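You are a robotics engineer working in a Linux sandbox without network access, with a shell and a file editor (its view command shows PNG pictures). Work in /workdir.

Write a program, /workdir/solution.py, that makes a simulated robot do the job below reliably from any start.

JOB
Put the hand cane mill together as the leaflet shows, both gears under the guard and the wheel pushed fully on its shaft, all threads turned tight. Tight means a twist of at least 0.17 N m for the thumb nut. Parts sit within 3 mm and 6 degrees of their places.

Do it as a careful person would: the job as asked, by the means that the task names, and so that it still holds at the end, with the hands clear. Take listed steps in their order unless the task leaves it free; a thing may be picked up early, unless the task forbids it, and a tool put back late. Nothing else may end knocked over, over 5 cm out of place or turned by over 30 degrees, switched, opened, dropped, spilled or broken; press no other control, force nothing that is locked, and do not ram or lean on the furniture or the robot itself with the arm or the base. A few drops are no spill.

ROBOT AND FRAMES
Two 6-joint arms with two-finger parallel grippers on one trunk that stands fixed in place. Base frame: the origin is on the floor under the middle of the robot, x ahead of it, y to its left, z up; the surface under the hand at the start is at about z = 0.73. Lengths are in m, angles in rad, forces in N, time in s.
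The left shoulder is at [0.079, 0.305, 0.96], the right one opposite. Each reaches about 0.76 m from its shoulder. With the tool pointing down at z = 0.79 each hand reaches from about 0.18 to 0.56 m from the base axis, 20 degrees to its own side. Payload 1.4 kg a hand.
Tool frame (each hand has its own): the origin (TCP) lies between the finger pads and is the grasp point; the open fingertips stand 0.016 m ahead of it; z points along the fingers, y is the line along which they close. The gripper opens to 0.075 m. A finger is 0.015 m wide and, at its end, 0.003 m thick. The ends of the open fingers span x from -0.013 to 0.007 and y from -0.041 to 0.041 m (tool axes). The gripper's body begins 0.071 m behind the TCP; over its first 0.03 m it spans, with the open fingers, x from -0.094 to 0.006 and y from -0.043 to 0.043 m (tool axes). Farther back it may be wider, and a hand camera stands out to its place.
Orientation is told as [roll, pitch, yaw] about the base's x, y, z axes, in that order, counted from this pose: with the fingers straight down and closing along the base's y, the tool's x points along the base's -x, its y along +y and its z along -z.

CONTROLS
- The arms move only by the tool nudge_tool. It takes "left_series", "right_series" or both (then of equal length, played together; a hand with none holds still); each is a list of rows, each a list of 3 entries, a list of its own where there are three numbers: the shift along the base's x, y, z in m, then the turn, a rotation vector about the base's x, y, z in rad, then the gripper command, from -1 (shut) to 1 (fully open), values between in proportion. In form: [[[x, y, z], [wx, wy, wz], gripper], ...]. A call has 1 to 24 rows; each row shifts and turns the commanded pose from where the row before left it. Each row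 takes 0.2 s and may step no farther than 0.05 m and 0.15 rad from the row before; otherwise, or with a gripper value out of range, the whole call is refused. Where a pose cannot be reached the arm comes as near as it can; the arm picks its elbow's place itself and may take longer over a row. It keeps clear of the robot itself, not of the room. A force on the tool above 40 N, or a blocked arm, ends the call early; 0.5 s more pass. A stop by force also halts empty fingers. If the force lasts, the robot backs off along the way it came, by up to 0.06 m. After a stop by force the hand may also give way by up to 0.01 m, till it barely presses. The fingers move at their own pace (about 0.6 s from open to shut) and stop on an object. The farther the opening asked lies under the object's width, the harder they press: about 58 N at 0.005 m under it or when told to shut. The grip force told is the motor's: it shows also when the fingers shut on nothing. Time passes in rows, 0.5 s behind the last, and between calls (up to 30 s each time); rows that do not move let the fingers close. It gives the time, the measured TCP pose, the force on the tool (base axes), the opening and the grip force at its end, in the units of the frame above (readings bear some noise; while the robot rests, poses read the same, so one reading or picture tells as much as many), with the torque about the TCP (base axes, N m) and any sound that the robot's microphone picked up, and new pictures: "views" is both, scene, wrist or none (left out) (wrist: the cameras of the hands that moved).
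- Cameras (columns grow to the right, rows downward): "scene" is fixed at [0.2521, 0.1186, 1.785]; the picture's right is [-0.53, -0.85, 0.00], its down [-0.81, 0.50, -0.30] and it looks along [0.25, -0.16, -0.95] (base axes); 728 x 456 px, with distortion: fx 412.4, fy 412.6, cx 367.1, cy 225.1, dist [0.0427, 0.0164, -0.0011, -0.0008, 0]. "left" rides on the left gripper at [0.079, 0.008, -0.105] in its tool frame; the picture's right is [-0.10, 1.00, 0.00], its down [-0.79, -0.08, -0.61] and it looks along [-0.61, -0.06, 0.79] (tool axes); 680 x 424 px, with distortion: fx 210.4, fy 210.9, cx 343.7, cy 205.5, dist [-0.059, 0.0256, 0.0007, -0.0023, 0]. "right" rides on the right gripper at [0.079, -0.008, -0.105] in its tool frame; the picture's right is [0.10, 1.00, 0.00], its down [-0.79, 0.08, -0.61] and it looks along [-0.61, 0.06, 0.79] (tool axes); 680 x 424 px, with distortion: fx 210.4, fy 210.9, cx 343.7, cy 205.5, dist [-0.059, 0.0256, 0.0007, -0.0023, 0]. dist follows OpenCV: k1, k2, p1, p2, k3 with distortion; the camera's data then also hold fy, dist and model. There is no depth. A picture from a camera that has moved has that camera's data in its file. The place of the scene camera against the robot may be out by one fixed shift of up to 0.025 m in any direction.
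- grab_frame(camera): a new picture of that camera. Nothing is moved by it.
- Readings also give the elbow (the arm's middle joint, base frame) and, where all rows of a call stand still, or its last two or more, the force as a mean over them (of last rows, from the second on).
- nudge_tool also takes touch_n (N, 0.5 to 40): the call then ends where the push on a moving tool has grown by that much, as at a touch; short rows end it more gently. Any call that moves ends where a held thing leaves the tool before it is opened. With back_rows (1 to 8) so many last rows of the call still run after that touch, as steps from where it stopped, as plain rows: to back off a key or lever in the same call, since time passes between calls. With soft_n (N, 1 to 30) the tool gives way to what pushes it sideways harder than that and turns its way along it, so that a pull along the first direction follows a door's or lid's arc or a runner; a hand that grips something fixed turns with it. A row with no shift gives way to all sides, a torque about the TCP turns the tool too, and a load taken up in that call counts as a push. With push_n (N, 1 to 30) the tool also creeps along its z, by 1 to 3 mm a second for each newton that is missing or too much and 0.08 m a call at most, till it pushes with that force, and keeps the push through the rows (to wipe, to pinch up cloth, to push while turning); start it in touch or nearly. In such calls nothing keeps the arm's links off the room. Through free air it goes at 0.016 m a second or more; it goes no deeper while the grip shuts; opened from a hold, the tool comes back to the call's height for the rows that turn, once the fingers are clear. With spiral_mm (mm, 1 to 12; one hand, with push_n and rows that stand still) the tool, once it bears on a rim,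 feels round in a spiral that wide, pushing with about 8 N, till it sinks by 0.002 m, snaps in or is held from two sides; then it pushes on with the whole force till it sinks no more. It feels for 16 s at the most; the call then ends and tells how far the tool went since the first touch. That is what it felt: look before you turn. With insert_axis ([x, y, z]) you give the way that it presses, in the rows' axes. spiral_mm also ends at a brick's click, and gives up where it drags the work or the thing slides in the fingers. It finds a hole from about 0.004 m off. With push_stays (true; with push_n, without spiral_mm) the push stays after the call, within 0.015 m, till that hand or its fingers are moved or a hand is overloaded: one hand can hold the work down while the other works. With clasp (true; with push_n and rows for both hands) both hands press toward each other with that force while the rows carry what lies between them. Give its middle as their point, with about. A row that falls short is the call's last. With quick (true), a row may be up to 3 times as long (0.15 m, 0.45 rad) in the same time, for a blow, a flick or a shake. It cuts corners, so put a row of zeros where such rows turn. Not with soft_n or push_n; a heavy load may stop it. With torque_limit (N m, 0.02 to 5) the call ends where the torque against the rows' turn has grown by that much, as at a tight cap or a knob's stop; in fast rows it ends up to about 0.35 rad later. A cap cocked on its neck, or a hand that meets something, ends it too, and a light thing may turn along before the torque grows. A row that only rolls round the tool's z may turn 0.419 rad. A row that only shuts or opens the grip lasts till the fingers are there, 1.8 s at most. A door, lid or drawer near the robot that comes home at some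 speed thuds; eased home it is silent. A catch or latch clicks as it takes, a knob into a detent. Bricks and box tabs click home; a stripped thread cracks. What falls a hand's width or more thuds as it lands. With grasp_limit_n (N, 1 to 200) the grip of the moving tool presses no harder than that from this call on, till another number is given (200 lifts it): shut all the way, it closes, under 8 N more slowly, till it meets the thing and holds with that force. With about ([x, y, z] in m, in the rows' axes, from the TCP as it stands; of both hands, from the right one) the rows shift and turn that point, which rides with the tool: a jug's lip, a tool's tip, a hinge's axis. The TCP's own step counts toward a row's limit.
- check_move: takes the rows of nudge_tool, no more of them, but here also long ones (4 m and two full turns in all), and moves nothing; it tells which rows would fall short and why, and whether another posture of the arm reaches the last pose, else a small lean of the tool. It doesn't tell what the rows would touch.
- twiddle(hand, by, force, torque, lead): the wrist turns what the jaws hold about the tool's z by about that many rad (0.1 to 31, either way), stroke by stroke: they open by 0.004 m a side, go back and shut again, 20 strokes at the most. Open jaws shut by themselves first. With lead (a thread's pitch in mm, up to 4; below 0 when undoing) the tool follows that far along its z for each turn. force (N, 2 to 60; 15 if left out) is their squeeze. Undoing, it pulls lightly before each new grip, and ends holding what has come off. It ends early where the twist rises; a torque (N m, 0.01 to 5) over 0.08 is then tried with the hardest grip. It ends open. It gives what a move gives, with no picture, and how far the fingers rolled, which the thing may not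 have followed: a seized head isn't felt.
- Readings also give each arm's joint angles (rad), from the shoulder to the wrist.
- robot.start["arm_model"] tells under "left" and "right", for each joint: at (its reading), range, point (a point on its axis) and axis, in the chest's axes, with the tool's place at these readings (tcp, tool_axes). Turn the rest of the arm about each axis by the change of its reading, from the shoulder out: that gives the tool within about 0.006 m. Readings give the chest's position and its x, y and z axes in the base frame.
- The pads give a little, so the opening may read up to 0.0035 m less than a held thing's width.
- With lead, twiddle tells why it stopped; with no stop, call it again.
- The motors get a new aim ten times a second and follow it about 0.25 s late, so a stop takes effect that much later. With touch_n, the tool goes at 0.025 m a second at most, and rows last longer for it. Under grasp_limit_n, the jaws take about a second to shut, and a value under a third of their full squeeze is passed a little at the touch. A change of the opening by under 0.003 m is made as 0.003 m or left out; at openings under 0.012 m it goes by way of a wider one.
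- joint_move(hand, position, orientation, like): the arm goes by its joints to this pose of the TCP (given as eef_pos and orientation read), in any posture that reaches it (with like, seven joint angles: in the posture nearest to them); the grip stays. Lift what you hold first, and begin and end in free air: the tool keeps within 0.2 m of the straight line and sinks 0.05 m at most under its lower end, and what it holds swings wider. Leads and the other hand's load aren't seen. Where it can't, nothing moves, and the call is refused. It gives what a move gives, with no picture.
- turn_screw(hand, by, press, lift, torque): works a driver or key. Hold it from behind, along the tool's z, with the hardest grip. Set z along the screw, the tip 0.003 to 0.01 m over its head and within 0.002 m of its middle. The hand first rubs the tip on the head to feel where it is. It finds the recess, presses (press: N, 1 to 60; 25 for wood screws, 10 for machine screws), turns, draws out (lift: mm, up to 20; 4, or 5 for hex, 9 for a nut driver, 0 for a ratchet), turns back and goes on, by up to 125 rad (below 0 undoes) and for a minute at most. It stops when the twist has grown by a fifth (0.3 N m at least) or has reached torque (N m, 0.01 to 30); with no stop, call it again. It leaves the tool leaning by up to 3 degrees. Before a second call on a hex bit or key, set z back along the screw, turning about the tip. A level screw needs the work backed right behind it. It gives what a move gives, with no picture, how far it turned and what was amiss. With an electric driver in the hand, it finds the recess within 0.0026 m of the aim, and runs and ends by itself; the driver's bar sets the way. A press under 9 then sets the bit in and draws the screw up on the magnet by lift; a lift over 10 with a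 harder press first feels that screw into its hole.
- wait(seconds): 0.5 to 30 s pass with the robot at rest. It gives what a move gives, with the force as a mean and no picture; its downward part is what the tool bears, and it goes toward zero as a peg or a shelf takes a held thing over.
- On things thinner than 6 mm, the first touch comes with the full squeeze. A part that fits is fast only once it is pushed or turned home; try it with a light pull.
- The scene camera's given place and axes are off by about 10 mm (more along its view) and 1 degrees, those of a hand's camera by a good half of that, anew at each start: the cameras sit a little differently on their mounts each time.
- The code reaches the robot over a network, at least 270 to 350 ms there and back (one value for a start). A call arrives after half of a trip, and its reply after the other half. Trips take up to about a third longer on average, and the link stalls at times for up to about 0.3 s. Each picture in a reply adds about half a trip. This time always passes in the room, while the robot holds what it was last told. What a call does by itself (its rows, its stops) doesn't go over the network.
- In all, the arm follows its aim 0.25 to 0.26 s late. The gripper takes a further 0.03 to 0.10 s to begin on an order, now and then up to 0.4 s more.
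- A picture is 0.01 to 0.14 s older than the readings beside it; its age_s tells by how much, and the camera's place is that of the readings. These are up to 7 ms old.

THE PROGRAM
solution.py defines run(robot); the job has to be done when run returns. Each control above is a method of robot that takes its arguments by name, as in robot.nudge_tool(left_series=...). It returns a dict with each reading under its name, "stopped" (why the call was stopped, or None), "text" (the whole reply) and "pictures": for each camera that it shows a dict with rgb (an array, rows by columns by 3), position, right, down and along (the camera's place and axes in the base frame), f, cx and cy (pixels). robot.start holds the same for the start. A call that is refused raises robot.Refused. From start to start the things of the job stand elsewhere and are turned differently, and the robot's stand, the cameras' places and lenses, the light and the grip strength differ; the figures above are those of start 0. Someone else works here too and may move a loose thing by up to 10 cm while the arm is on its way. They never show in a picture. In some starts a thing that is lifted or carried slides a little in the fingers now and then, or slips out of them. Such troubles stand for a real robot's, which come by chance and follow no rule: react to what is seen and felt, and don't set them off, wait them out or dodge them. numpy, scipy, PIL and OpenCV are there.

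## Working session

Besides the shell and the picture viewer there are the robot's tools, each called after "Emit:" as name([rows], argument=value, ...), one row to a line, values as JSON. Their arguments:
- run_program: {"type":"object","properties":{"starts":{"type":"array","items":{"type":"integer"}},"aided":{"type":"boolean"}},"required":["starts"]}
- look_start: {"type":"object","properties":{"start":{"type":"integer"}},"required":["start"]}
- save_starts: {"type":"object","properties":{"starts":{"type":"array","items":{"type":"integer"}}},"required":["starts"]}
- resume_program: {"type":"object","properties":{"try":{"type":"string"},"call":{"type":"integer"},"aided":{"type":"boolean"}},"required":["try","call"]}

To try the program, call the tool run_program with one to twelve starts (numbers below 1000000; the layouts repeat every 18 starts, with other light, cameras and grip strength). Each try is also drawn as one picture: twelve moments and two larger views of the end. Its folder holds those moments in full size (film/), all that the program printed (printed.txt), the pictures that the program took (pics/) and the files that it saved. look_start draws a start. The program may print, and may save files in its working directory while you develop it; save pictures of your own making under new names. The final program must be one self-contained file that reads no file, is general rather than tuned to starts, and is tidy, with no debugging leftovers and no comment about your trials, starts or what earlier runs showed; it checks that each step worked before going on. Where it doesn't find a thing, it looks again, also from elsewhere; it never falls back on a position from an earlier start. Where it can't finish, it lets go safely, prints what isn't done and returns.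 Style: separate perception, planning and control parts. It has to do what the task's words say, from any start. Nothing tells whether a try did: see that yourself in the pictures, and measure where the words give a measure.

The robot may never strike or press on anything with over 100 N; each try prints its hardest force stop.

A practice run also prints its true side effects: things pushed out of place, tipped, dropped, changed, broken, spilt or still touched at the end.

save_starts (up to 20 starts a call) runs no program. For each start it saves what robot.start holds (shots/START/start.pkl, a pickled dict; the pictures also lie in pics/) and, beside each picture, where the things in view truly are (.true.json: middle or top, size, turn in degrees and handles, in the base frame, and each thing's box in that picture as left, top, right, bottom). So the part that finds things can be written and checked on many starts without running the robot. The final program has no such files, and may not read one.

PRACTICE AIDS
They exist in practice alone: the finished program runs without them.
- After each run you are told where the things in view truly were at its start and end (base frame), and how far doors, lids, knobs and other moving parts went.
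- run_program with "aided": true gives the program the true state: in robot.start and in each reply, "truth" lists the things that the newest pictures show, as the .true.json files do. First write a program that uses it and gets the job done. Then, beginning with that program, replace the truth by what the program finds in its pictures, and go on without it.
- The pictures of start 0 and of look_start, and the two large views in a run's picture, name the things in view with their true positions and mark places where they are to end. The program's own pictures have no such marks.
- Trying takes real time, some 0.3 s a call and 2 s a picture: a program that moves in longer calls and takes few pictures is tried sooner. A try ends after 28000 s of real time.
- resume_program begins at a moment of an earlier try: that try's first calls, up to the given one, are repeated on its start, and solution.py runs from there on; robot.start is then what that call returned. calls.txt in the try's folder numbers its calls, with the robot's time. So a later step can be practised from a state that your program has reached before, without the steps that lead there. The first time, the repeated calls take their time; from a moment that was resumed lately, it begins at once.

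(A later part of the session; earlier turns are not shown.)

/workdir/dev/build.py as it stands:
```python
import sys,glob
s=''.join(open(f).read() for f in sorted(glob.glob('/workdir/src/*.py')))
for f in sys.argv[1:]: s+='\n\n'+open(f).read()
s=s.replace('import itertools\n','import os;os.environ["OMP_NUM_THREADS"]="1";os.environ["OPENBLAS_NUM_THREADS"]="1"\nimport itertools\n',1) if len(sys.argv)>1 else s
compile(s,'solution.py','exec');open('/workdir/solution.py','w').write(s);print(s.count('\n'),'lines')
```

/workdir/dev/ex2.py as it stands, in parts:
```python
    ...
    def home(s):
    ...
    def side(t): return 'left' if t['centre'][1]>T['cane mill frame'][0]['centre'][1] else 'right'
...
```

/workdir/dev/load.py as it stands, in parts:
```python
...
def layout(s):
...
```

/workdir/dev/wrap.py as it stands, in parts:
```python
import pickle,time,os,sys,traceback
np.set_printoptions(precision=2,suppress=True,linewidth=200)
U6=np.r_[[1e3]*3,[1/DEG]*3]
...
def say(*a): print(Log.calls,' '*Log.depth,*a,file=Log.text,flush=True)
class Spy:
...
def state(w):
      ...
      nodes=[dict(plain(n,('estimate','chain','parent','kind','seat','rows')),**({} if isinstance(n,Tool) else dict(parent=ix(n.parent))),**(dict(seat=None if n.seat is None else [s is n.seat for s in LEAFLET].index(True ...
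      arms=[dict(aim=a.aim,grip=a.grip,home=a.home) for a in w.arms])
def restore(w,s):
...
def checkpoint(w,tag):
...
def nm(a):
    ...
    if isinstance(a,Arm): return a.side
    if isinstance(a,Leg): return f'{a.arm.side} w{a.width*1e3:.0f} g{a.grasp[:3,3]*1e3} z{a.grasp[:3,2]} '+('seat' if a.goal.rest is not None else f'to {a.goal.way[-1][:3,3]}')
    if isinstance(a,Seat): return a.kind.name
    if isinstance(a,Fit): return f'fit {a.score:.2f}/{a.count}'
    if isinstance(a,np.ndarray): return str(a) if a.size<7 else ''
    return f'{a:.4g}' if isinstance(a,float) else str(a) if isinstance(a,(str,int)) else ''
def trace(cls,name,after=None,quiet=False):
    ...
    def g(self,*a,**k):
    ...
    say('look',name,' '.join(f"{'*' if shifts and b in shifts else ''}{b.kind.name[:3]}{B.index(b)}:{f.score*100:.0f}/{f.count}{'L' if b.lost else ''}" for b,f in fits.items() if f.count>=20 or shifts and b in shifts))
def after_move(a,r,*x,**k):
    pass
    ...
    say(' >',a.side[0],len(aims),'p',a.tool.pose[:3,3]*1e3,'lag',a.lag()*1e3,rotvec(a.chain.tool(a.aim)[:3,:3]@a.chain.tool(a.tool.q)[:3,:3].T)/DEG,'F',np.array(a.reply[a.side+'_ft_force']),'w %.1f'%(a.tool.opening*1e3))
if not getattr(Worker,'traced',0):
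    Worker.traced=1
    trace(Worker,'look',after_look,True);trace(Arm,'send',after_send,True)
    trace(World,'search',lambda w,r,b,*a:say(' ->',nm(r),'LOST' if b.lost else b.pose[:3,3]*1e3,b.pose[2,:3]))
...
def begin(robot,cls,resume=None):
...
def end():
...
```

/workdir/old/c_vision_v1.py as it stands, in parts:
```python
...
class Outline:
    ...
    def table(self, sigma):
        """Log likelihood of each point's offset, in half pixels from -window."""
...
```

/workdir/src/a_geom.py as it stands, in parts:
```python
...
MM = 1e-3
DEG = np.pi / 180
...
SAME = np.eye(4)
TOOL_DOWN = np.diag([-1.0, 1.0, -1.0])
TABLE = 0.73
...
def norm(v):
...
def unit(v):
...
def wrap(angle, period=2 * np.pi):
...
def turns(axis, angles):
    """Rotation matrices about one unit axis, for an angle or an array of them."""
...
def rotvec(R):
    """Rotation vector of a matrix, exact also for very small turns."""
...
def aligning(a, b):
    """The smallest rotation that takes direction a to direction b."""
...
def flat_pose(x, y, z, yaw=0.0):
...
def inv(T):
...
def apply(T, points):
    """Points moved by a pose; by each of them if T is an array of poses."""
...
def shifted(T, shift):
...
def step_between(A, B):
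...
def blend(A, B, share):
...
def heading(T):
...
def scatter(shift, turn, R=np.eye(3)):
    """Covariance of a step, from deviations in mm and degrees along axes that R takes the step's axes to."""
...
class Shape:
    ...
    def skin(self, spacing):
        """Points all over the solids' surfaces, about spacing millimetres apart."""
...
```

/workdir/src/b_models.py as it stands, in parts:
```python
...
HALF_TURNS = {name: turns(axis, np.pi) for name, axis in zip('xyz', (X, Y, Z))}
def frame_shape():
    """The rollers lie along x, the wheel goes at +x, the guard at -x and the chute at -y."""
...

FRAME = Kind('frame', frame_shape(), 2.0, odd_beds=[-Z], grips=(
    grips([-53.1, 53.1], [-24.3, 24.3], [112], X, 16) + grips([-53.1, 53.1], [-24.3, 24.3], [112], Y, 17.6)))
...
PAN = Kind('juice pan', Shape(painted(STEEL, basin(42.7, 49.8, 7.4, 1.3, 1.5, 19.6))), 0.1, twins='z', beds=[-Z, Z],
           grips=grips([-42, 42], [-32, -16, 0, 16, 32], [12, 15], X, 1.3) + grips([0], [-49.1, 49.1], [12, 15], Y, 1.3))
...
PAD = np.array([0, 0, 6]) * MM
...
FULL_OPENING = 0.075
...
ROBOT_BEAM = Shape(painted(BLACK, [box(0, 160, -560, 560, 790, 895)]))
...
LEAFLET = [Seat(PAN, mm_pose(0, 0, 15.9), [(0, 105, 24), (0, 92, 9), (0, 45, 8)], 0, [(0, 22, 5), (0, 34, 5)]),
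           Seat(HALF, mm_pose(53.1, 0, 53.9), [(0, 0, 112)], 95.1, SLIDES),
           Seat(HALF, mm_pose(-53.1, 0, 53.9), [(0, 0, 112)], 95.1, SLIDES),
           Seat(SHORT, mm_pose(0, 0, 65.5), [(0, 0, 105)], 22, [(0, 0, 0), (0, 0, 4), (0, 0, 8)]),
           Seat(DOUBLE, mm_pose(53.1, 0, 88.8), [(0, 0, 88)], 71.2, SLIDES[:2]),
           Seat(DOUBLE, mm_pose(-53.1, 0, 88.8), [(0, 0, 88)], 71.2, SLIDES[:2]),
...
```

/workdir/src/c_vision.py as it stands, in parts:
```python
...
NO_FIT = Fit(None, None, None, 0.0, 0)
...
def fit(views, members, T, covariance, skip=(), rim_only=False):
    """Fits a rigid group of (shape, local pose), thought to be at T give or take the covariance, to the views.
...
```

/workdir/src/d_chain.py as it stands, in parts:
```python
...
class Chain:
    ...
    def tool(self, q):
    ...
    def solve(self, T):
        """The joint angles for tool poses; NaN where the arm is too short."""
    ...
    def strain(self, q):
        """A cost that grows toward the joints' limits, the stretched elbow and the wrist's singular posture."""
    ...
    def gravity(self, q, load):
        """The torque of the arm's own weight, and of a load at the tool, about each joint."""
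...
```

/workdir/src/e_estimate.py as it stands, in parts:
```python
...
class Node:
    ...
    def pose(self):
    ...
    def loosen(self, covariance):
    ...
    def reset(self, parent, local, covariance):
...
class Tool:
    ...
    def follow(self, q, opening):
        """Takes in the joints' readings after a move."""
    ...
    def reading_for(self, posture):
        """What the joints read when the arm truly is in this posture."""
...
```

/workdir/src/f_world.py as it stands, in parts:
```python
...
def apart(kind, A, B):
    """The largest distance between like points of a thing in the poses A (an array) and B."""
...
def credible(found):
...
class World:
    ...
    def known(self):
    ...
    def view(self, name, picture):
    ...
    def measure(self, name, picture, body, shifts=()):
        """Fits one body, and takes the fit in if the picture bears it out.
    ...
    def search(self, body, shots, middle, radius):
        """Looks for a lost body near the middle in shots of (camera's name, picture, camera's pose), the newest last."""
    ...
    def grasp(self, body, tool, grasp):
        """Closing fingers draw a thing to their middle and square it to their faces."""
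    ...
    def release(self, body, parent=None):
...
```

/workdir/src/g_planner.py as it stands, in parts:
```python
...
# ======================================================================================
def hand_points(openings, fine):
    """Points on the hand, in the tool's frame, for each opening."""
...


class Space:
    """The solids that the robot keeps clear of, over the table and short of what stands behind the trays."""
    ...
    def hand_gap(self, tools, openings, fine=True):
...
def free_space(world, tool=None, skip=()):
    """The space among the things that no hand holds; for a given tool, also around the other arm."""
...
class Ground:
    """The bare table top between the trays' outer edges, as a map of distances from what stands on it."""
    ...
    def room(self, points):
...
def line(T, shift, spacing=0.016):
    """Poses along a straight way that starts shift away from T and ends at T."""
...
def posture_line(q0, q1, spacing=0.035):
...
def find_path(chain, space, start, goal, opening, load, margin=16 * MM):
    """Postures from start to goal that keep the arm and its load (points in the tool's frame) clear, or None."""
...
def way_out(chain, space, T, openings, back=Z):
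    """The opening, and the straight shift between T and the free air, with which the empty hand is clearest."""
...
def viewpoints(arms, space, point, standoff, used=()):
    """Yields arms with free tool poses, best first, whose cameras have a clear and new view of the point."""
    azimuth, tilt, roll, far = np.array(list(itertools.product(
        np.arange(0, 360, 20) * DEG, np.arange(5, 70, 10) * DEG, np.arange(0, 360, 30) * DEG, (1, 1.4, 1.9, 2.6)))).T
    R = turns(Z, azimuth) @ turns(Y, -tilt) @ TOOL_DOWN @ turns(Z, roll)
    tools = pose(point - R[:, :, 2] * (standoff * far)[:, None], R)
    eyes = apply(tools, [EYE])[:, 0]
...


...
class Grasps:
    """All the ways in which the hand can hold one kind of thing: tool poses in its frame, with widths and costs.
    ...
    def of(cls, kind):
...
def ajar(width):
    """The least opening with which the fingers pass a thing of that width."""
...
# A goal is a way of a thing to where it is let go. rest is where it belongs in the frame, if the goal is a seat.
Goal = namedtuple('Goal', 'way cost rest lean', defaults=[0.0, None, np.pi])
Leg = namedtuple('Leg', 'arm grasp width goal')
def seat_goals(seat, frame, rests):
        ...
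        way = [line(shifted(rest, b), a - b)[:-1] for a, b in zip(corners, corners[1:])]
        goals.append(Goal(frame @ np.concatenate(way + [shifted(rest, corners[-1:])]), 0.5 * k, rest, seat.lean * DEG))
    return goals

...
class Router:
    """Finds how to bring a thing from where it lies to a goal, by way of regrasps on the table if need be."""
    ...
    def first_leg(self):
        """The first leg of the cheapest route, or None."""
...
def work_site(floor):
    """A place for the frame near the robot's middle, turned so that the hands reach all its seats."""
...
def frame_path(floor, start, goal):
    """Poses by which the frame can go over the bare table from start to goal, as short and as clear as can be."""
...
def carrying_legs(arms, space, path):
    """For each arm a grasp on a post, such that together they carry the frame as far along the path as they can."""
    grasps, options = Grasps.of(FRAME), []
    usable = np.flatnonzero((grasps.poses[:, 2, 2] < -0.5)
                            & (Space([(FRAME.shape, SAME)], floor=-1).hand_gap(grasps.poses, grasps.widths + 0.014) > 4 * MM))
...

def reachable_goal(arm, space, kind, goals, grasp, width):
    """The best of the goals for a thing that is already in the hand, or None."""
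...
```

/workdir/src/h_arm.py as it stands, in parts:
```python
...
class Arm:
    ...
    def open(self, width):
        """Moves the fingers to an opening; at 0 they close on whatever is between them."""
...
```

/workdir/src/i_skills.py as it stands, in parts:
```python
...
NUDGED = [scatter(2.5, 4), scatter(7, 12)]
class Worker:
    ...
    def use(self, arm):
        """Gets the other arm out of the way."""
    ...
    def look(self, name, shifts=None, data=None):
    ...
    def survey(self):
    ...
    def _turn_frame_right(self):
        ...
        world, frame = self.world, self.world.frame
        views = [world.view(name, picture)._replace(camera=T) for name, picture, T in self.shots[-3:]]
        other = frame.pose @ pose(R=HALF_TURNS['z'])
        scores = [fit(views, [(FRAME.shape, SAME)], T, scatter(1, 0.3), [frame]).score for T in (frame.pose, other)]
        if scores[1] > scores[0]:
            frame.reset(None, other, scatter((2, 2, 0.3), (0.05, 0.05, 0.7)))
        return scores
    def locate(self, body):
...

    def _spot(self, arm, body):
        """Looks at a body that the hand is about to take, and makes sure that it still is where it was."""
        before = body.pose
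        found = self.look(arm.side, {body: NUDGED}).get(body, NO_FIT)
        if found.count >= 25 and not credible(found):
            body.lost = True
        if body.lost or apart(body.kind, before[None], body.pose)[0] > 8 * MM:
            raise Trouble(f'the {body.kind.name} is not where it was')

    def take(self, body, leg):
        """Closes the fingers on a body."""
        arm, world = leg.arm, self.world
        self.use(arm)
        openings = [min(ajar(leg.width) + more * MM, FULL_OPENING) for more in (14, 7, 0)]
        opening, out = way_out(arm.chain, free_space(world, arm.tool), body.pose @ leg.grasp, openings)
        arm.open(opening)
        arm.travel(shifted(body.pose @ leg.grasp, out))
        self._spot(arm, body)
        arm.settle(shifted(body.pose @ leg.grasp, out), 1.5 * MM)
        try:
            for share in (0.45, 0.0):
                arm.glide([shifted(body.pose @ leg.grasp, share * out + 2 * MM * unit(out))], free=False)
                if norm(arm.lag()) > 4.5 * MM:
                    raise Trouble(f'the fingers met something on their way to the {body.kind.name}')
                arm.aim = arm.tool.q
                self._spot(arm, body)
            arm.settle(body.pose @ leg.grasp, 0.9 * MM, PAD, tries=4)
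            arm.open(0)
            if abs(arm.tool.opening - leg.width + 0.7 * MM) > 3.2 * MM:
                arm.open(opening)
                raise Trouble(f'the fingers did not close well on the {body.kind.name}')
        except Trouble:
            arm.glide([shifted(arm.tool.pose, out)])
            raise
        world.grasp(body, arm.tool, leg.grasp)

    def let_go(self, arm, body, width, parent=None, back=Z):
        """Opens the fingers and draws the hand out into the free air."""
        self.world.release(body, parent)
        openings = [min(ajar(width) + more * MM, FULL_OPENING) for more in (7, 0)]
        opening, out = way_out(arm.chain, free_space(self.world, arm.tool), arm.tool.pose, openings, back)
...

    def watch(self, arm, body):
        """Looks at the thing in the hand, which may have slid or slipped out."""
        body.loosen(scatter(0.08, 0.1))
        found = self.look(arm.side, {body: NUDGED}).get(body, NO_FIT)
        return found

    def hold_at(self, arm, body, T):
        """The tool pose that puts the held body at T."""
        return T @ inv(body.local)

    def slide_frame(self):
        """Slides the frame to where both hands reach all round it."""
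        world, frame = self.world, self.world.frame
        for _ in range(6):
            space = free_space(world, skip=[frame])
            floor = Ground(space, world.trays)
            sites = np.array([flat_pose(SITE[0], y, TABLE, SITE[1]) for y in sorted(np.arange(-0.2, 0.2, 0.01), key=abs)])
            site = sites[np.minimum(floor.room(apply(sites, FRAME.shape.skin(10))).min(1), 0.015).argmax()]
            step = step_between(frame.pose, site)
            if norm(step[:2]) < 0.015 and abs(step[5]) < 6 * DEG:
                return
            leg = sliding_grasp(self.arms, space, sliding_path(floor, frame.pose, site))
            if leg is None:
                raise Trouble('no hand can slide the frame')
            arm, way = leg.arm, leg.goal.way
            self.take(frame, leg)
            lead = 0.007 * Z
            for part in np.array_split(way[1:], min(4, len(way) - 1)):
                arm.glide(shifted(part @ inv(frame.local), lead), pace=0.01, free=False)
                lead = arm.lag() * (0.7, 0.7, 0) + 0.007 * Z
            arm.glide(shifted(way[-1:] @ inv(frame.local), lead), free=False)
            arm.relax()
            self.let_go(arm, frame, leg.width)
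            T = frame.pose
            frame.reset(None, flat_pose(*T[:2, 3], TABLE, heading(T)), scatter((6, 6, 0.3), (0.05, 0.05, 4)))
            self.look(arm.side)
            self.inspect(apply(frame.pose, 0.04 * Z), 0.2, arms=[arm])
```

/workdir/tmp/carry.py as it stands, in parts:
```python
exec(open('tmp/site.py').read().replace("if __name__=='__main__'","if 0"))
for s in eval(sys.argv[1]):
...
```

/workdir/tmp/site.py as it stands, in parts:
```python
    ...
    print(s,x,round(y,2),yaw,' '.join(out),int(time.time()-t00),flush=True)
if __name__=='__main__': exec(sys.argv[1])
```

```bash
cd /workdir && cat > tmp/why.py <<'E'
exec(open('tmp/site.py').read().replace("if __name__=='__main__'","if 0"))
for s in (2,3,4,5):
    parts,F=layout(s);sp=Space([(ROBOT_BEAM,SAME)]+[(a.shape,b) for a,b in parts],.79)
    G=Grasps.of(FRAME);u=(G.poses[:,2,2]<-.3)&(Space([(FRAME.shape,SAME)],floor=-1).hand_gap(G.poses,G.widths+.014)>.004);P=G.poses[u]
    print(s,F[:2,3],heading(F)/DEG,u.sum())
    for a in arms:
        st_=a.chain.strain(a.chain.solve(F@P));st2=a.chain.strain(a.chain.solve(shifted(F@P,.035*Z)));g=sp.hand_gap(F@P,.036,False)
        for sx in(1,-1):
            m=np.isfinite(st_)&(P[:,0,3]*sx>0);k=np.argsort(np.maximum(st_,st2)[m]-P[m,2,2]*0)[:3]
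            print('  ',a.side,sx,m.sum(),[(P[m][i,:2,3].round(2).tolist(),P[m][i,:3,2].round(2).tolist(),round(st_[m][i],1),round(st2[m][i],1),int(g[m][i]*1e3)) for i in k])
E
python tmp/why.py | sed 's/np.float64//g'
```

```text
2 [ 0.56 -0.11] -168.0 318
   left 1 16 [([0.05, -0.03], [-0.0, 0.95, -0.31], (0.0), (0.0), 24), ([0.05, -0.03], [-0.0, 0.91, -0.41], (0.0), (0.0), 24), ([0.05, -0.03], [-0.0, 0.87, -0.5], (0.0), (0.0), 24)]
   left -1 4 [([-0.05, -0.03], [-0.0, 0.95, -0.31], (0.0), (0.0), 19), ([-0.05, -0.02], [-0.95, 0.0, -0.31], (0.1), (0.2), 24), ([-0.05, -0.03], [-0.0, 0.91, -0.41], (0.3), (0.4), 24)]
   right 1 71 [([0.05, -0.02], [-0.31, 0.0, -0.95], (0.0), (0.0), 24), ([0.06, -0.02], [-0.87, 0.0, -0.5], (0.0), (0.0), 24), ([0.06, -0.02], [-0.91, 0.0, -0.41], (0.0), (0.0), 24)]
   right -1 15 [([-0.05, -0.02], [-0.95, 0.0, -0.31], (0.0), (0.0), 24), ([-0.05, -0.02], [-0.91, 0.0, -0.41], (0.0), (0.0), 24), ([-0.05, -0.02], [-0.87, 0.0, -0.5], (0.0), (0.0), 24)]
3 [0.53 0.02] 70.0 318
   left 1 15 [([0.05, 0.03], [0.0, -0.91, -0.41], (0.0), (0.0), 24), ([0.05, 0.03], [0.0, -0.95, -0.31], (0.0), (0.0), 24), ([0.05, 0.03], [0.0, -0.81, -0.59], (0.0), (0.0), 24)]
   left -1 22 [([-0.05, -0.02], [0.0, -0.87, -0.5], (0.0), (0.0), 24), ([-0.05, -0.02], [0.0, -0.81, -0.59], (0.0), (0.0), 24), ([-0.05, -0.02], [0.0, -0.74, -0.67], (0.0), (0.0), 24)]
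   right 1 19 [([0.05, -0.02], [0.91, -0.0, -0.41], (0.0), (0.0), 24), ([0.05, 0.02], [0.91, -0.0, -0.41], (0.0), (0.0), 24), ([0.05, 0.02], [0.81, -0.0, -0.59], (0.0), (0.0), 24)]
   right -1 38 [([-0.05, -0.02], [0.0, -0.87, -0.5], (0.0), (0.0), 24), ([-0.05, -0.02], [0.0, -0.81, -0.59], (0.0), (0.0), 24), ([-0.05, -0.02], [0.0, -0.74, -0.67], (0.0), (0.0), 24)]
4 [0.49 0.2 ] -14.0 318
   left 1 63 [([0.05, -0.02], [0.5, -0.0, -0.87], (0.0), (0.0), 24), ([0.05, -0.02], [0.41, -0.0, -0.91], (0.0), (0.0), 24), ([0.05, -0.02], [0.31, -0.0, -0.95], (0.0), (0.0), 24)]
   left -1 93 [([-0.05, -0.02], [0.0, -0.31, -0.95], (0.0), (0.0), 24), ([-0.05, -0.02], [0.0, -0.21, -0.98], (0.0), (0.0), 24), ([-0.05, -0.02], [0.0, -0.0, -1.0], (0.0), (0.0), 24)]
   right 1 4 [([0.05, -0.03], [-0.0, 0.95, -0.31], (0.0), (0.0), 24), ([0.05, -0.03], [-0.0, 0.91, -0.41], (0.0), (0.0), 24), ([0.05, -0.03], [-0.0, 0.87, -0.5], (0.1), (0.2), 24)]
   right -1 6 [([-0.05, -0.03], [-0.0, 0.95, -0.31], (0.0), (0.0), 24), ([-0.05, -0.03], [-0.0, 0.91, -0.41], (0.0), (0.0), 24), ([-0.05, -0.03], [-0.0, 0.87, -0.5], (0.0), (0.0), 24)]
5 [0.55 0.01] 163.0 318
   left 1 62 [([0.06, -0.02], [-0.5, 0.0, -0.87], (0.0), (0.0), 24), ([0.06, -0.02], [-0.41, 0.0, -0.91], (0.0), (0.0), 24), ([0.06, 0.02], [-0.91, 0.0, -0.41], (0.0), (0.0), 24)]
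   left -1 12 [([-0.05, -0.02], [-0.95, 0.0, -0.31], (0.0), (0.0), 24), ([-0.05, -0.02], [-0.91, 0.0, -0.41], (0.0), (0.0), 24), ([-0.05, -0.02], [-0.87, 0.0, -0.5], (0.0), (0.0), 24)]
   right 1 28 [([0.05, 0.03], [0.0, -0.95, -0.31], (0.0), (0.0), 23), ([0.05, 0.03], [0.0, -0.91, -0.41], (0.0), (0.0), 24), ([0.05, 0.03], [0.0, -0.87, -0.5], (0.0), (0.0), 24)]
   right -1 17 [([-0.05, 0.03], [0.0, -0.91, -0.41], (0.0), (0.0), 13), ([-0.05, 0.03], [0.0, -0.95, -0.31], (0.0), (0.0), -3), ([-0.05, 0.03], [0.0, -0.81, -0.59], (0.0), (0.0), 24)]
```

```bash
cd /workdir && sed -i 's/(grasps.poses\[:, 2, 2\] < -0.5)/(grasps.poses[:, 2, 2] < -0.3)/' src/g_planner.py && cat > src/h_arm.py <<'E'


# ======================================================================================
# Control: moving the arms
# ======================================================================================
class Trouble(Exception):
    """A step did not go as planned."""


def play(aims, **options):
    """Plays joint aims, one a row, for one arm or both; raises Trouble if the robot stops short."""
    first = next(iter(aims))
    for i in range(0, len(aims[first]), 24):
        series = {}
        for arm, rows in aims.items():
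            poses = arm.chain.tool(np.array([arm.aim] + list(rows[i:i + 24])))
            series[arm.side + '_series'] = [[(B[:3, 3] - A[:3, 3]).tolist(), rotvec(B[:3, :3] @ A[:3, :3].T).tolist(),
                                             arm.grip] for A, B in zip(poses, poses[1:])]
            arm.aim = rows[i:i + 24][-1]
        reply = first.call('nudge_tool', **series, **options)
        if reply['stopped'] or 'now the measured' in reply['text']:
            for arm in aims:
                arm.restart()
            raise Trouble(f'the {first.side} arm stopped: {reply["stopped"]}')


class Arm:
    """Drives one soft arm to true poses. Its aim leads them by what it gives under its load and by a learnt trim."""
    STIFFNESS = np.array([450, 450, 450, 14, 14, 14.0])

    def __init__(self, robot, world, side):
        self.robot, self.world, self.side = robot, world, side
        self.tool = world.tools[side]
        self.chain, self.home = self.tool.chain, self.tool.q
        self.reply, self.grip = robot.start, 1.0
        self.restart()

    def restart(self):
        """Goes on from where the arm is, after the robot itself has moved or stopped it."""
        self.aim, self.goal, self.trim = self.tool.q, self.tool.q, np.zeros(6)

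    def call(self, control, **arguments):
        self.reply = getattr(self.robot, control)(**arguments)
        self.world.follow(self.reply)
        return self.reply

    def aim_for(self, posture):
        self.goal = q = self.tool.reading_for(posture)
        sag = (self.chain.gravity(q, self.tool.load) - self.chain.gravity(q, 0)) / self.STIFFNESS if self.tool.load else 0
        return q - sag + self.trim

    def timing(self, path, pace):
        """When, in rows of at most pace metres, each posture of a path is reached."""
        poses = self.chain.tool(path)
        turn = norm((poses[1:, :3, :3] - poses[:-1, :3, :3]).reshape(-1, 9)) / 2 ** 0.5
        length = np.maximum(norm(np.diff(poses[:, :3, 3], axis=0)) / pace, turn / min(0.13, 8 * pace))
        return np.r_[0, np.cumsum(length + 1e-9)]

    @staticmethod
    def rows(path, time):
        """The path, cut into rows that begin and end gently."""
        share = np.ones(int(time[-1]) + (3 if time[-1] > 1.5 else 1))
        share[[0, -1]] = 0.35
        return list(np.array([np.interp(np.cumsum(share) / share.sum() * time[-1], time, q) for q in path.T]).T)

    def move(self, stretches, pace, **options):
        """Moves through stretches of true postures, slowing down between them."""
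        aims = [self.aim]
        for stretch in stretches:
            path = aims[-1:] + [self.aim_for(q) for q in stretch]
            path = np.vstack(path[:1] + [posture_line(a, b, 0.02)[1:] for a, b in zip(path, path[1:])])
            aims += self.rows(path, self.timing(path, pace))
        play({self: aims[1:] + aims[-1:]}, **options)

    def postures(self, poses):
        postures = self.chain.solve(np.array(poses))
        if self.chain.room(postures).min() < 1.0 * DEG or abs(np.diff(postures, axis=0)).max(initial=0) > 0.7:
            raise Trouble(f'the {self.side} arm cannot reach there')
        return postures

    def glide(self, poses, pace=0.012, **options):
        """Moves the tool along straight lines through the poses."""
        path = []
        for A, B in zip([self.tool.pose] + list(poses), poses):
            step = step_between(A, B)
            count = int(max(norm(step[:3]) / 0.015, norm(step[3:]) / 0.08)) + 1
            path += [blend(A, B, k / count) for k in range(1, count + 1)]
        self.move([self.postures(path)], pace, **options)

    def travel(self, T):
        """Goes to a tool pose by a way that is clear of everything known."""
        goal = self.chain.solve(T)
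        load = [apply(body.local, body.kind.shape.skin(8)) for body in self.world.bodies if body.parent is self.tool]
        path = self.chain.room(goal).min() > 0 and find_path(
            self.chain, free_space(self.world, self.tool), self.tool.posture, goal, self.tool.opening,
            np.vstack(load + [np.zeros((0, 3))]))
        if not path:
            raise Trouble(f'the {self.side} arm finds no free way')
        self.trim = np.zeros(6)
        self.move([[q] for q in path[1:]], 0.03)

    def park(self):
        if norm(self.tool.q - self.home) > 0.15:
            self.travel(self.chain.tool(self.home))

    def lag(self):
        """The shift by which the tool has fallen short of its last goal."""
        goal, now = self.chain.tool(np.array([self.goal, self.tool.q]))
        return goal[:3, 3] - now[:3, 3]

    def learn(self, gain):
        """Trims the aim by a share of what the last move, made through free air, has fallen short."""
        self.trim = self.trim + gain * (self.goal - self.tool.q)
        self.goal = self.goal + gain * (self.tool.q - self.goal)

    def miss(self, T, point=(0, 0, 0)):
        """How far a point of the tool is from where it would be at T, with a little added for the turn."""
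        return norm(apply(T, point) - apply(self.tool.pose, point)) + 0.03 * norm(step_between(T, self.tool.pose)[3:])

    def settle(self, T, back, tolerance, point=(0, 0, 0), tries=4):
        """Comes to a pose in free air. Each try ends with the same short approach, so friction acts alike in each."""
        for k in range(tries):
            if self.miss(T, point) < tolerance:
                break
            self.move([[q] for q in self.postures([shifted(T, d * MM * back) for d in (5, 3, 1, 0)])], 0.008)
            self.learn(0.9 if self.miss(T, point) > 2 * MM else 0.6)

    def relax(self):
        """Stops pressing on whatever the tool touches."""
        self.move([[self.tool.posture]], 0.01)

    def open(self, width):
        """Moves the fingers to an opening; at 0 they close on whatever is between them."""
        self.grip = float(np.clip(2 * width / FULL_OPENING - 1, -1, 1))
        play({self: [self.aim]})


def glide_together(arms, grasps, way, pace=0.01):
    """Moves a thing that both hands hold, at the grasps, through a way of close poses."""
    paths = [np.array([arm.aim] + [arm.aim_for(q) for q in arm.postures(way @ grasp)]) for arm, grasp in zip(arms, grasps)]
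    time = np.r_[0, np.cumsum(np.max([np.diff(arm.timing(path, pace)) for arm, path in zip(arms, paths)], axis=0))]
    play({arm: arm.rows(path, time) for arm, path in zip(arms, paths)})
E
python - <<'E'
s=open('/workdir/src/i_skills.py').read()
i=s.index("    def _spot(")
s=s[:i]+'''    def _spot(self, arm, body):
        """Looks at a body that the hand is about to take, and makes sure that it still is where it was."""
        before = body.pose
        found = self.look(arm.side, {body: NUDGED}).get(body, NO_FIT)
        if found.count >= 25 and not credible(found):
            body.lost = True
        if body.lost or apart(body.kind, before[None], body.pose)[0] > 8 * MM:
            raise Trouble(f'the {body.kind.name} is not where it was')

    def close_on(self, body, leg):
        """Brings the hand to a grasp, looking as it comes nearer, and closes the fingers."""
        arm = leg.arm
        openings = [min(ajar(leg.width) + more * MM, FULL_OPENING) for more in (14, 7, 0)]
        opening, out = way_out(arm.chain, free_space(self.world, arm.tool), body.pose @ leg.grasp, openings)
        arm.open(opening)
        arm.travel(shifted(body.pose @ leg.grasp, out))
        self._spot(arm, body)
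        arm.settle(shifted(body.pose @ leg.grasp, out), unit(out), 2 * MM)
        try:
            for share in (0.45, 0.0):
                arm.glide([shifted(body.pose @ leg.grasp, share * out + 2 * MM * unit(out))])
                if norm(arm.lag()) > 5 * MM:
                    raise Trouble(f'the fingers met something on their way to the {body.kind.name}')
                arm.learn(0.5)
                self._spot(arm, body)
            arm.settle(body.pose @ leg.grasp, unit(out), 0.9 * MM, PAD, tries=3)
            arm.open(0)
            if abs(arm.tool.opening - leg.width + 0.7 * MM) > 3.2 * MM:
                arm.open(opening)
                raise Trouble(f'the fingers did not close well on the {body.kind.name}')
        except Trouble:
            arm.glide([shifted(arm.tool.pose, out)])
            raise

    def withdraw(self, arm, width, back=Z):
        """Opens the fingers and draws the hand out into the free air."""
        openings = [min(ajar(width) + more * MM, FULL_OPENING) for more in (7, 0)]
        T = arm.tool.pose
        opening, out = way_out(arm.chain, free_space(self.world, arm.tool), T, openings, back)
        arm.open(opening)
        if arm.miss(T) > 2 * MM:
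            arm.learn(1.0)
            arm.glide([T])
        arm.glide([shifted(T, out)])

    def place_frame(self):
        """Carries the frame, which is too heavy for one hand, to where the hands reach all round it."""
        world, frame = self.world, self.world.frame
        for _ in range(6):
            space = free_space(world, skip=[frame])
            floor = Ground(space, world.trays)
            site = work_site(floor)
            step = step_between(frame.pose, site)
            if norm(step[:2]) < 0.02 and abs(step[5]) < 7 * DEG:
                return
            legs = carrying_legs(self.arms, space, frame_path(floor, frame.pose, site))
            if legs is None:
                raise Trouble('the hands cannot carry the frame')
            self.use(None)
            for leg in legs:
                self.close_on(frame, leg)
            grasps = [inv(frame.pose) @ arm.tool.pose for arm in self.arms]
            way = legs[0].goal.way
            way = way @ inv(way[0]) @ frame.pose
            for arm in self.arms:
                arm.tool.load = FRAME.mass / 2
            for stretch in [way[:1]] * 3 + np.array_split(way[1:], 3):
                glide_together(self.arms, grasps, shifted(stretch, 0.012 * Z))
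                for arm in self.arms:
                    arm.learn(0.5)
            glide_together(self.arms, grasps, way[-1:], 0.004)
            for arm in self.arms:
                arm.tool.load, arm.trim = 0.0, np.zeros(6)
            glide_together(self.arms, grasps, way[-1:], 0.004)
            T = blend(*[arm.tool.pose @ inv(grasp) for arm, grasp in zip(self.arms, grasps)], 0.5)
            frame.reset(None, flat_pose(*T[:2, 3], TABLE, heading(T)), scatter((4, 4, 0.3), (0.05, 0.05, 2)))
            for leg in legs[::-1]:
                self.withdraw(leg.arm, leg.width)
                self.look(leg.arm.side)
'''
open('/workdir/src/i_skills.py','w').write(s)
s=open('/workdir/src/b_models.py').read().replace("frame_shape(), 2.0","frame_shape(), 2.2");open('/workdir/src/b_models.py','w').write(s)
s=open('/workdir/dev/wrap.py').read()
i=s.index("def after_move");j=s.index("if not getattr(Worker")
s=s[:i]+'''_play=play
def play(aims,**k):
    try: _play(aims,**k)
    finally:
        r=next(iter(aims)).reply
        for a,rows in aims.items(): say(' >',a.side[0],len(rows),'p',a.tool.pose[:3,3]*1e3,'lag',a.lag()*1e3,rotvec(a.chain.tool(a.goal)[:3,:3]@a.chain.tool(a.tool.q)[:3,:3].T)/DEG,'F',np.array(r[a.side+'_ft_force']),'w %.1f'%(a.tool.opening*1e3))
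'''+s[j:]
s=s.replace(";trace(Arm,'send',after_send,True)","").replace("dict(aim=a.aim,grip=a.grip,home=a.home)","dict(aim=a.aim,goal=a.goal,trim=a.trim,grip=a.grip,home=a.home)").replace("precision=2","precision=1")
s=s.replace("g{a.grasp[:3,3]*1e3} z{a.grasp[:3,2]}","g{a.grasp[:3,3]*1e3} z{(a.grasp[:3,2]*100).round().astype(int)}").replace("f'to {a.goal.way[-1][:3,3]}'","f'to {a.goal.way[-1][:3,3]*1e3}'").replace("str(a) if a.size<7","str(a*1e3) if a.size<7")
open('/workdir/dev/wrap.py','w').write(s)
E
python tmp/carry.py "range(0,18,2)" > tmp/o1 & python tmp/carry.py "range(1,18,2)" > tmp/o2; wait; cat tmp/o1 tmp/o2
```

```text
0 -98 (0.34 -0.02 -59 r16 t54/24) 2.7
2 -168 (0.38 -0.08 -103 r16 t72/17) (0.34 -0.02 -60 r16 t36/6) 3.6
4 -14 (0.34 0.11 -59 r21 t0/66) 1.5
6 107 (0.39 -0.04 21 r20 t60/17) (0.34 0.00 -59 r37 t17/48) 5.0
8 -23 (0.34 0.00 -59 r20 t36/54) 1.6
10 -12 (0.34 0.07 -59 r21 t0/54) 1.4
12 88 (0.40 0.04 16 r21 t6/60) (0.34 0.00 -59 r21 t29/48) 4.3
14 8 (0.37 0.12 -40 r15 t29/54) (0.34 0.08 -59 r15 t6/17) 3.6
16 -111 (0.34 0.09 -60 r15 t17/36) 1.9
1 -63 (0.34 0.00 -59 r26 t36/29) 2.4
3 70 (0.37 0.00 -26 r23 t66/24) (0.34 0.00 -60 r34 t11/17) 3.3
5 163 (0.36 0.01 -143 r18 t54/54) (0.36 0.02 -91 r20 t24/0) (0.34 0.00 -59 r21 t0/24) 9.8
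7 -75 (0.34 0.00 -59 r21 t24/30) 2.0
9 -120 (0.34 0.00 -60 r22 t29/42) 1.9
11 117 (0.41 0.07 56 r15 t11/60) (0.36 0.05 -26 r15 t60/29) (0.34 0.00 -60 r15 t11/17) 6.3
13 75 (0.41 0.12 27 r17 t11/54) (0.36 0.07 -41 r17 t36/29) (0.34 0.04 -59 r17 t11/11) 7.3
15 -148 (0.34 0.00 -59 r30 t29/42) 2.0
17 179 (0.40 0.02 -120 r24 t60/17) (0.34 0.00 -59 r24 t11/36) 4.1
```

```bash
cd /workdir && python - <<'E'
def sub(f,a,b,n=1):
    s=open(f).read();assert a in s,(f,a);open(f,'w').write(s.replace(a,b,n))
sub('src/h_arm.py','''    def relax(self):''','''    def advance(self, start, direction, distance, step, firmness):
        """Goes along a line from start, in steps, till it is held back by firmness; gives how far it got."""
        for gone in np.linspace(0, distance, int(np.ceil(distance / step)) + 1)[1:]:
            self.glide([shifted(start, gone * direction)], pace=0.005)
            if self.lag() @ direction > firmness:
                break
        return (self.tool.pose - start)[:3, 3] @ direction

    def relax(self):''')
sub('src/g_planner.py','''Goal = namedtuple('Goal', 'way cost rest lean', defaults=[0.0, None, np.pi])''','''Goal = namedtuple('Goal', 'way cost rest release lean', defaults=[0.0, None, None, np.pi])''')
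sub('src/g_planner.py','''        goals.append(Goal(frame @ np.concatenate(way + [shifted(rest, corners[-1:])]), 0.5 * k, rest, seat.lean * DEG))''',
'''        way = np.concatenate(way + [shifted(rest, corners[-1:])])
        goals.append(Goal(frame @ way, 0.5 * k, rest, corners[-1], seat.lean * DEG))''')
sub('src/g_planner.py','''def reachable_goal(''','''def pushing_pose(arms, space, shape, target, point, direction, distance):
    """The arm, and the pose of its shut hand, that ends a push at a point of a thing that has then come to target."""
    tools = pose(point - ATTITUDES @ FINGERTIP, ATTITUDES)
    costs = np.array([np.maximum(*(arm.chain.strain(arm.chain.solve(shifted(tools, -d * direction))) for d in (0, distance)))
                      + 0.1 * np.nan_to_num(norm(arm.chain.solve(tools) - arm.tool.q)) for arm in arms])
    costs += 2 * (1 - ATTITUDES[:, :, 2] @ unit(direction - Z)) + 3 * (ATTITUDES[:, :, 2] @ direction < -0.01)
    thing, backs = Space([(shape, target)], floor=-np.inf), np.arange(0, 14, 0.5) * MM
    for a, k in zip(*np.unravel_index(np.argsort(costs, axis=None)[:min(400, np.isfinite(costs).sum())], costs.shape)):
        if space.hand_gap(tools[k:k + 1], 0.0, False)[0] > 0:
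            clear = thing.hand_gap(shifted(tools[k], -backs[:, None] * direction), 0.0) > 0
            T = shifted(tools[k], -backs[clear.argmax()] * direction)
            if clear.any() and space.hand_gap(line(T, -distance * direction, 0.008), 0.0).min() > 2 * MM:
                return arms[a], T
    return None, None


def reachable_goal(''')
sub('src/g_planner.py','''    azimuth, tilt, roll, far = np.array(list(itertools.product(
        np.arange(0, 360, 20) * DEG, np.arange(5, 70, 10) * DEG, np.arange(0, 360, 30) * DEG, (1, 1.4, 1.9, 2.6)))).T
    R = turns(Z, azimuth) @ turns(Y, -tilt) @ TOOL_DOWN @ turns(Z, roll)
''','''    R, far = np.tile(ATTITUDES, (4, 1, 1)), np.repeat([1, 1.4, 1.9, 2.6], len(ATTITUDES))
''')
sub('src/g_planner.py','''def hand_points(''','''ATTITUDES = np.array([turns(Z, azimuth * DEG) @ turns(Y, -tilt * DEG) @ TOOL_DOWN @ turns(Z, roll * DEG)
                      for tilt in range(0, 70, 11) for azimuth in range(0, 360, 20 if tilt else 360)
                      for roll in range(0, 360, 30 if tilt else 10)])


def hand_points(''')
sub('src/b_models.py',"EYE = ","FINGERTIP = np.array([2, 0, 15]) * MM\nEYE = ")
s=open('src/i_skills.py').read()
s+='''
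    def watch(self, arm, body):
        """Looks at the thing in the hand, which may have slid or slipped out."""
        before = body.local
        body.loosen(scatter(0.08, 0.1))
        found = self.look(arm.side, {body: NUDGED}).get(body, NO_FIT)
        if found.count >= 25 and not credible(found):
            found = self.world.measure(arm.side, self.shots[-1][1], body, NUDGED + [scatter(12, 25)])
        if found.count >= 25 and found.score < 0.3:
            raise Trouble(f'the {body.kind.name} is not in the hand as it was')
        return apart(body.kind, before[None], body.local)[0]

    def pick(self, body, leg):
        arm = leg.arm
        self.use(arm)
        self.close_on(body, leg)
        self.world.grasp(body, arm.tool, leg.grasp)
        body.seat = None
        T = arm.tool.pose
        arm.glide([shifted(T, 0.012 * Z)], pace=0.005)
        arm.learn(0.7)
        arm.glide([shifted(T, 0.04 * Z)])
        self.watch(arm, body)

    def let_go(self, arm, body, parent, back):
        width = arm.tool.opening
        self.world.release(body, parent)
        arm.relax()
        self.withdraw(arm, width, back)

    def set_down(self, arm, body, way):
        """Stands the held thing on the table."""
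        arm.travel(way[0] @ inv(body.local))
        self.watch(arm, body)
        start = shifted(way[-1], 6 * MM * Z) @ inv(body.local)
        arm.glide([start])
        arm.settle(start, Z, 1.2 * MM)
        arm.advance(start, -Z, 14 * MM, 3.5 * MM, 2.2 * MM)
        self.let_go(arm, body, None, Z)
        body.loosen(scatter(1.5, 2))
        self.look(arm.side, {body: NUDGED})

    def bring(self, arm, body, seat, rest):
        """Brings the held part along its lead; gives the function that tells the tool's pose for an offset from home."""
        def tool_at(offset):
            return self.world.frame.pose @ shifted(rest, offset) @ inv(body.local)

        lead = np.array(seat.lead, float) * MM
        arm.travel(tool_at(lead[0]))
        self.watch(arm, body)
        arm.settle(tool_at(lead[0]), Z, 1.2 * MM)
        for corner in lead[1:]:
            self.watch(arm, body)
            arm.glide([tool_at(corner)], pace=0.008)
            arm.settle(tool_at(corner), Z, 1.0 * MM, tries=2)
        return tool_at

    def enter(self, arm, body, seat, rest, tool_at):
        """Gets the held part past the mouth of its seat, trying beside the aim where it stands on the rim."""
        out = unit(np.array(seat.lead[-1], float))
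        back, across = self.world.frame.pose[:3, :3] @ out, aligning(Z, out)[:, :2]
        shape = body.kind.shape
        heights = shape.vertices @ (out @ rest[:3, :3])
        nose = shape.vertices[heights < heights.min() + 0.1 * MM].mean(0)
        grid = np.array(list(itertools.product(np.arange(-3, 3.1, 0.2), repeat=2))) * MM
        chance = np.exp(-0.5 * (norm(grid) / (0.9 * MM)) ** 2)
        hover = (seat.depth + 2.5) * MM * out
        for attempt in range(12):
            aside = across @ grid[chance.argmax()]
            for _ in range(4 if attempt % 4 == 0 else 1):
                arm.settle(tool_at(hover + aside), back, 0.5 * MM, apply(body.local, nose))
                self.watch(arm, body)
                if arm.miss(tool_at(hover + aside), apply(body.local, nose)) < 0.7 * MM:
                    break
            start = tool_at(hover + aside)
            gone = arm.advance(start, -back, 9 * MM, 4.5 * MM, 3.5 * MM)
            if gone > 6 * MM:
                return shifted(start, -9 * MM * back), (seat.depth - 6.5) * MM
            tried = (apply(inv(self.world.frame.pose) @ body.pose, nose) - apply(rest, nose)) @ across
            chance *= 1 - 0.9 * np.exp(-0.5 * (norm(grid - tried) / (0.55 * MM)) ** 2)
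            arm.glide([shifted(start, 2 * MM * back)], pace=0.005)
        raise Trouble(f'the {body.kind.name} does not go into its seat')

    def insert(self, arm, body, seat, goal):
        """Puts the held part into its seat, or as near to it as the fingers fit, and lets go."""
        frame = self.world.frame
        tool_at = self.bring(arm, body, seat, goal.rest)
        back = frame.pose[:3, :3] @ unit(np.array(seat.lead[-1]) * MM - goal.release)
        if seat.depth:
            start, left = self.enter(arm, body, seat, goal.rest, tool_at)
            left -= norm(goal.release)
            if left > 4 * MM:
                gone = arm.advance(start, -back, left - 2 * MM, 11 * MM, 4 * MM)
                start, left = shifted(start, -gone * back), left - gone
            arm.advance(start, -back, max(left, 0) + (0.1 if goal.release.any() else 5) * MM, 3.5 * MM, 2.2 * MM)
        else:
            arm.glide([tool_at(goal.release)], pace=0.008)
            back = Z
        self.watch(arm, body)
        self.let_go(arm, body, frame, back)
        drop = np.r_[0, 0, (goal.rest - body.local)[2, 3]]
        body.reset(frame, shifted(body.local, drop), scatter(0.6, 1))

    def push(self, body, target, point, direction):
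        """Pushes a part with shut fingertips till it is at target; point is where they touch it then."""
        distance = (target - body.pose)[:3, 3] @ direction + 7 * MM
        arm, T = pushing_pose(self.arms, free_space(self.world, skip=[body]), body.kind.shape, target, point, direction,
                              distance)
        if arm is None:
            raise Trouble(f'no hand can push the {body.kind.name}')
        self.use(arm)
        arm.open(0)
        start = inv(self.world.frame.pose) @ shifted(T, -distance * direction)
        out = way_out(arm.chain, free_space(self.world, arm.tool), self.world.frame.pose @ start, [0.0])[1]
        arm.travel(shifted(self.world.frame.pose @ start, out))
        for share in (0.4, 0.0):
            self.look(arm.side)
            arm.glide([shifted(self.world.frame.pose @ start, share * out)])
        arm.settle(self.world.frame.pose @ start, unit(out), 0.7 * MM)
        start = self.world.frame.pose @ start
        arm.advance(start, direction, distance, 9 * MM, 6 * MM)
        arm.learn(0.5)
        arm.advance(shifted(start, distance * direction), direction, 0.1 * MM, MM, 6 * MM)
        gone = (arm.tool.pose - start)[:3, 3] @ direction
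        body.reset(self.world.frame, inv(self.world.frame.pose) @ shifted(target, (gone - distance) * direction), scatter(1.5, 2))
        arm.trim = np.zeros(6)
        T = shifted(arm.tool.pose, -4 * MM * direction)
        arm.glide([T, shifted(T, way_out(arm.chain, free_space(self.world, arm.tool), T, [0.0])[1])])
        return arm
'''
s=s.replace('''        views = [world.view(name, picture)._replace(camera=T) for name, picture, T in self.shots[-3:]]
        other = frame.pose @ pose(R=HALF_TURNS['z'])
        scores = [fit(views, [(FRAME.shape, SAME)], T, scatter(1, 0.3), [frame]).score for T in (frame.pose, other)]
''','''        views = [world.view(name, picture)._replace(camera=T) for name, picture, T in self.shots[-3:]]
        other = frame.pose @ pose(R=HALF_TURNS['z'])
        fits = [[fit([view], [(FRAME.shape, SAME)], T, scatter(2, 0.5), [frame]) for view in views] for T in (frame.pose, other)]
        scores = [sum(found.score * found.count ** 0.5 for found in row) for row in fits]
''')
open('src/i_skills.py','w').write(s)
E
cat > src/j_job.py <<'E'


# ======================================================================================
# The job
# ======================================================================================
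class Job(Worker):
    """Goes through the leaflet, step by step."""

    def choose(self, seat):
        """The spare part that best suits a seat: the right way up, and on the seat's side."""
        world = self.world
        side = np.sign((world.frame.pose[:3, :3] @ seat.pose[:3, 3])[1])
        spare = [body for body in world.parts if body.kind is seat.kind and not body.seat]
        return max(spare, key=lambda body: body.pose[2, 2] * seat.pose[2, 2] + side * body.pose[1, 3])

    def goals(self, seat, rests):
        return seat_goals(seat, self.world.frame.pose, seat.pose @ rests)

    def spots(self, body):
        return Ground(free_space(self.world, skip=[body]), self.world.trays).spots(body.kind.shape.radius)

    def fetch(self, body, seat):
        """Picks a part up with the first grasp of its best route to the seat."""
        leg = Router(self.arms, free_space(self.world, skip=[body]), body.kind, body.pose, self.goals(seat, SAME[None]),
                     self.spots(body)).first_leg()
        if leg is None:
            raise Trouble(f'there is no way to bring the {body.kind.name} to its seat')
        self.pick(body, leg)
        return leg

    def offset(self, arm, body, seat):
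        """How far a part that has been put in is from its seat, seen from the hand or else from elsewhere."""
        shifts = {body: [scatter(1.5, 2), scatter((1, 1, 7), 2, body.local[:3, :3]), scatter(6, 8)]}
        found, used = self.look(arm.side, shifts).get(body, NO_FIT), []
        while not (credible(found) and found.count > 40) and len(used) < 2:
            fits, ray = self.inspect(apply(body.pose, body.kind.shape.middle), 0.09, used, shifts)
            found = fits.get(body, NO_FIT)
            used.append(ray)
        if not credible(found):
            body.lost = True
            raise Trouble(f'the {body.kind.name} is not in its seat')
        rests = seat.pose @ body.kind.twins
        rest = rests[np.argmax(np.einsum('kij,ij->k', rests[:, :3, :3], body.local[:3, :3]))]
        return rest, (body.local - rest)[:3, 3], norm(rotvec(rest[:3, :3].T @ body.local[:3, :3]))

    def install(self, seat):
        body, frame = self.choose(seat), self.world.frame
        for attempt in range(5):
            if body.lost:
                self.locate(body)
            leg = self.fetch(body, seat)
            if leg.goal.rest is None:
                self.set_down(leg.arm, body, leg.goal.way)
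                continue
            self.insert(leg.arm, body, seat, leg.goal)
            rest, shift, turn = self.offset(leg.arm, body, seat)
            for _ in range(3):
                if seat.kind is PAN and abs(shift[1]) > 1.5 * MM:
                    direction = -np.sign(shift[1]) * frame.pose[:3, 1]
                    target = frame.pose @ shifted(rest, shift[0] * X)
                    arm = self.push(body, target, apply(frame.pose, rest[:3, 3] + np.array([0, 49, 11]) * MM), direction)
                    rest, shift, turn = self.offset(arm, body, seat)
            say('OFFSET', body.kind.name, shift * 1e3, round(turn / DEG, 1))
            body.seat = seat
            return
E
cat > dev/ex9.py <<'E'
RESUME=None;UPTO=10
def run(robot):
    w=begin(robot,Job,RESUME)
    try:
        if not RESUME:
            w.survey()
            c=[t for t in robot.start['truth'] if t['name']=='feed chute'][0];used=[];ch=w.world.parts[7]
            for k in range(2): used.append(w.inspect(np.array(c['centre']),.12,used)[1])
            ch.lost=True;w.world.search(ch,w.shots[-1:],np.array(c['centre']),.03)
            for b in w.world.parts:
                if b.lost: w.locate(b)
            checkpoint(w,'survey');w.place_frame()
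        for k,seat in enumerate(LEAFLET[:UPTO]):
            if not any(b.seat is seat for b in w.world.parts): checkpoint(w,k);w.install(seat)
        checkpoint(w,UPTO)
    except Exception as e: say(traceback.format_exc());print('failed',e)
    finally: end()
E
python dev/build.py dev/wrap.py dev/ex9.py
```

```text
2380 lines
```

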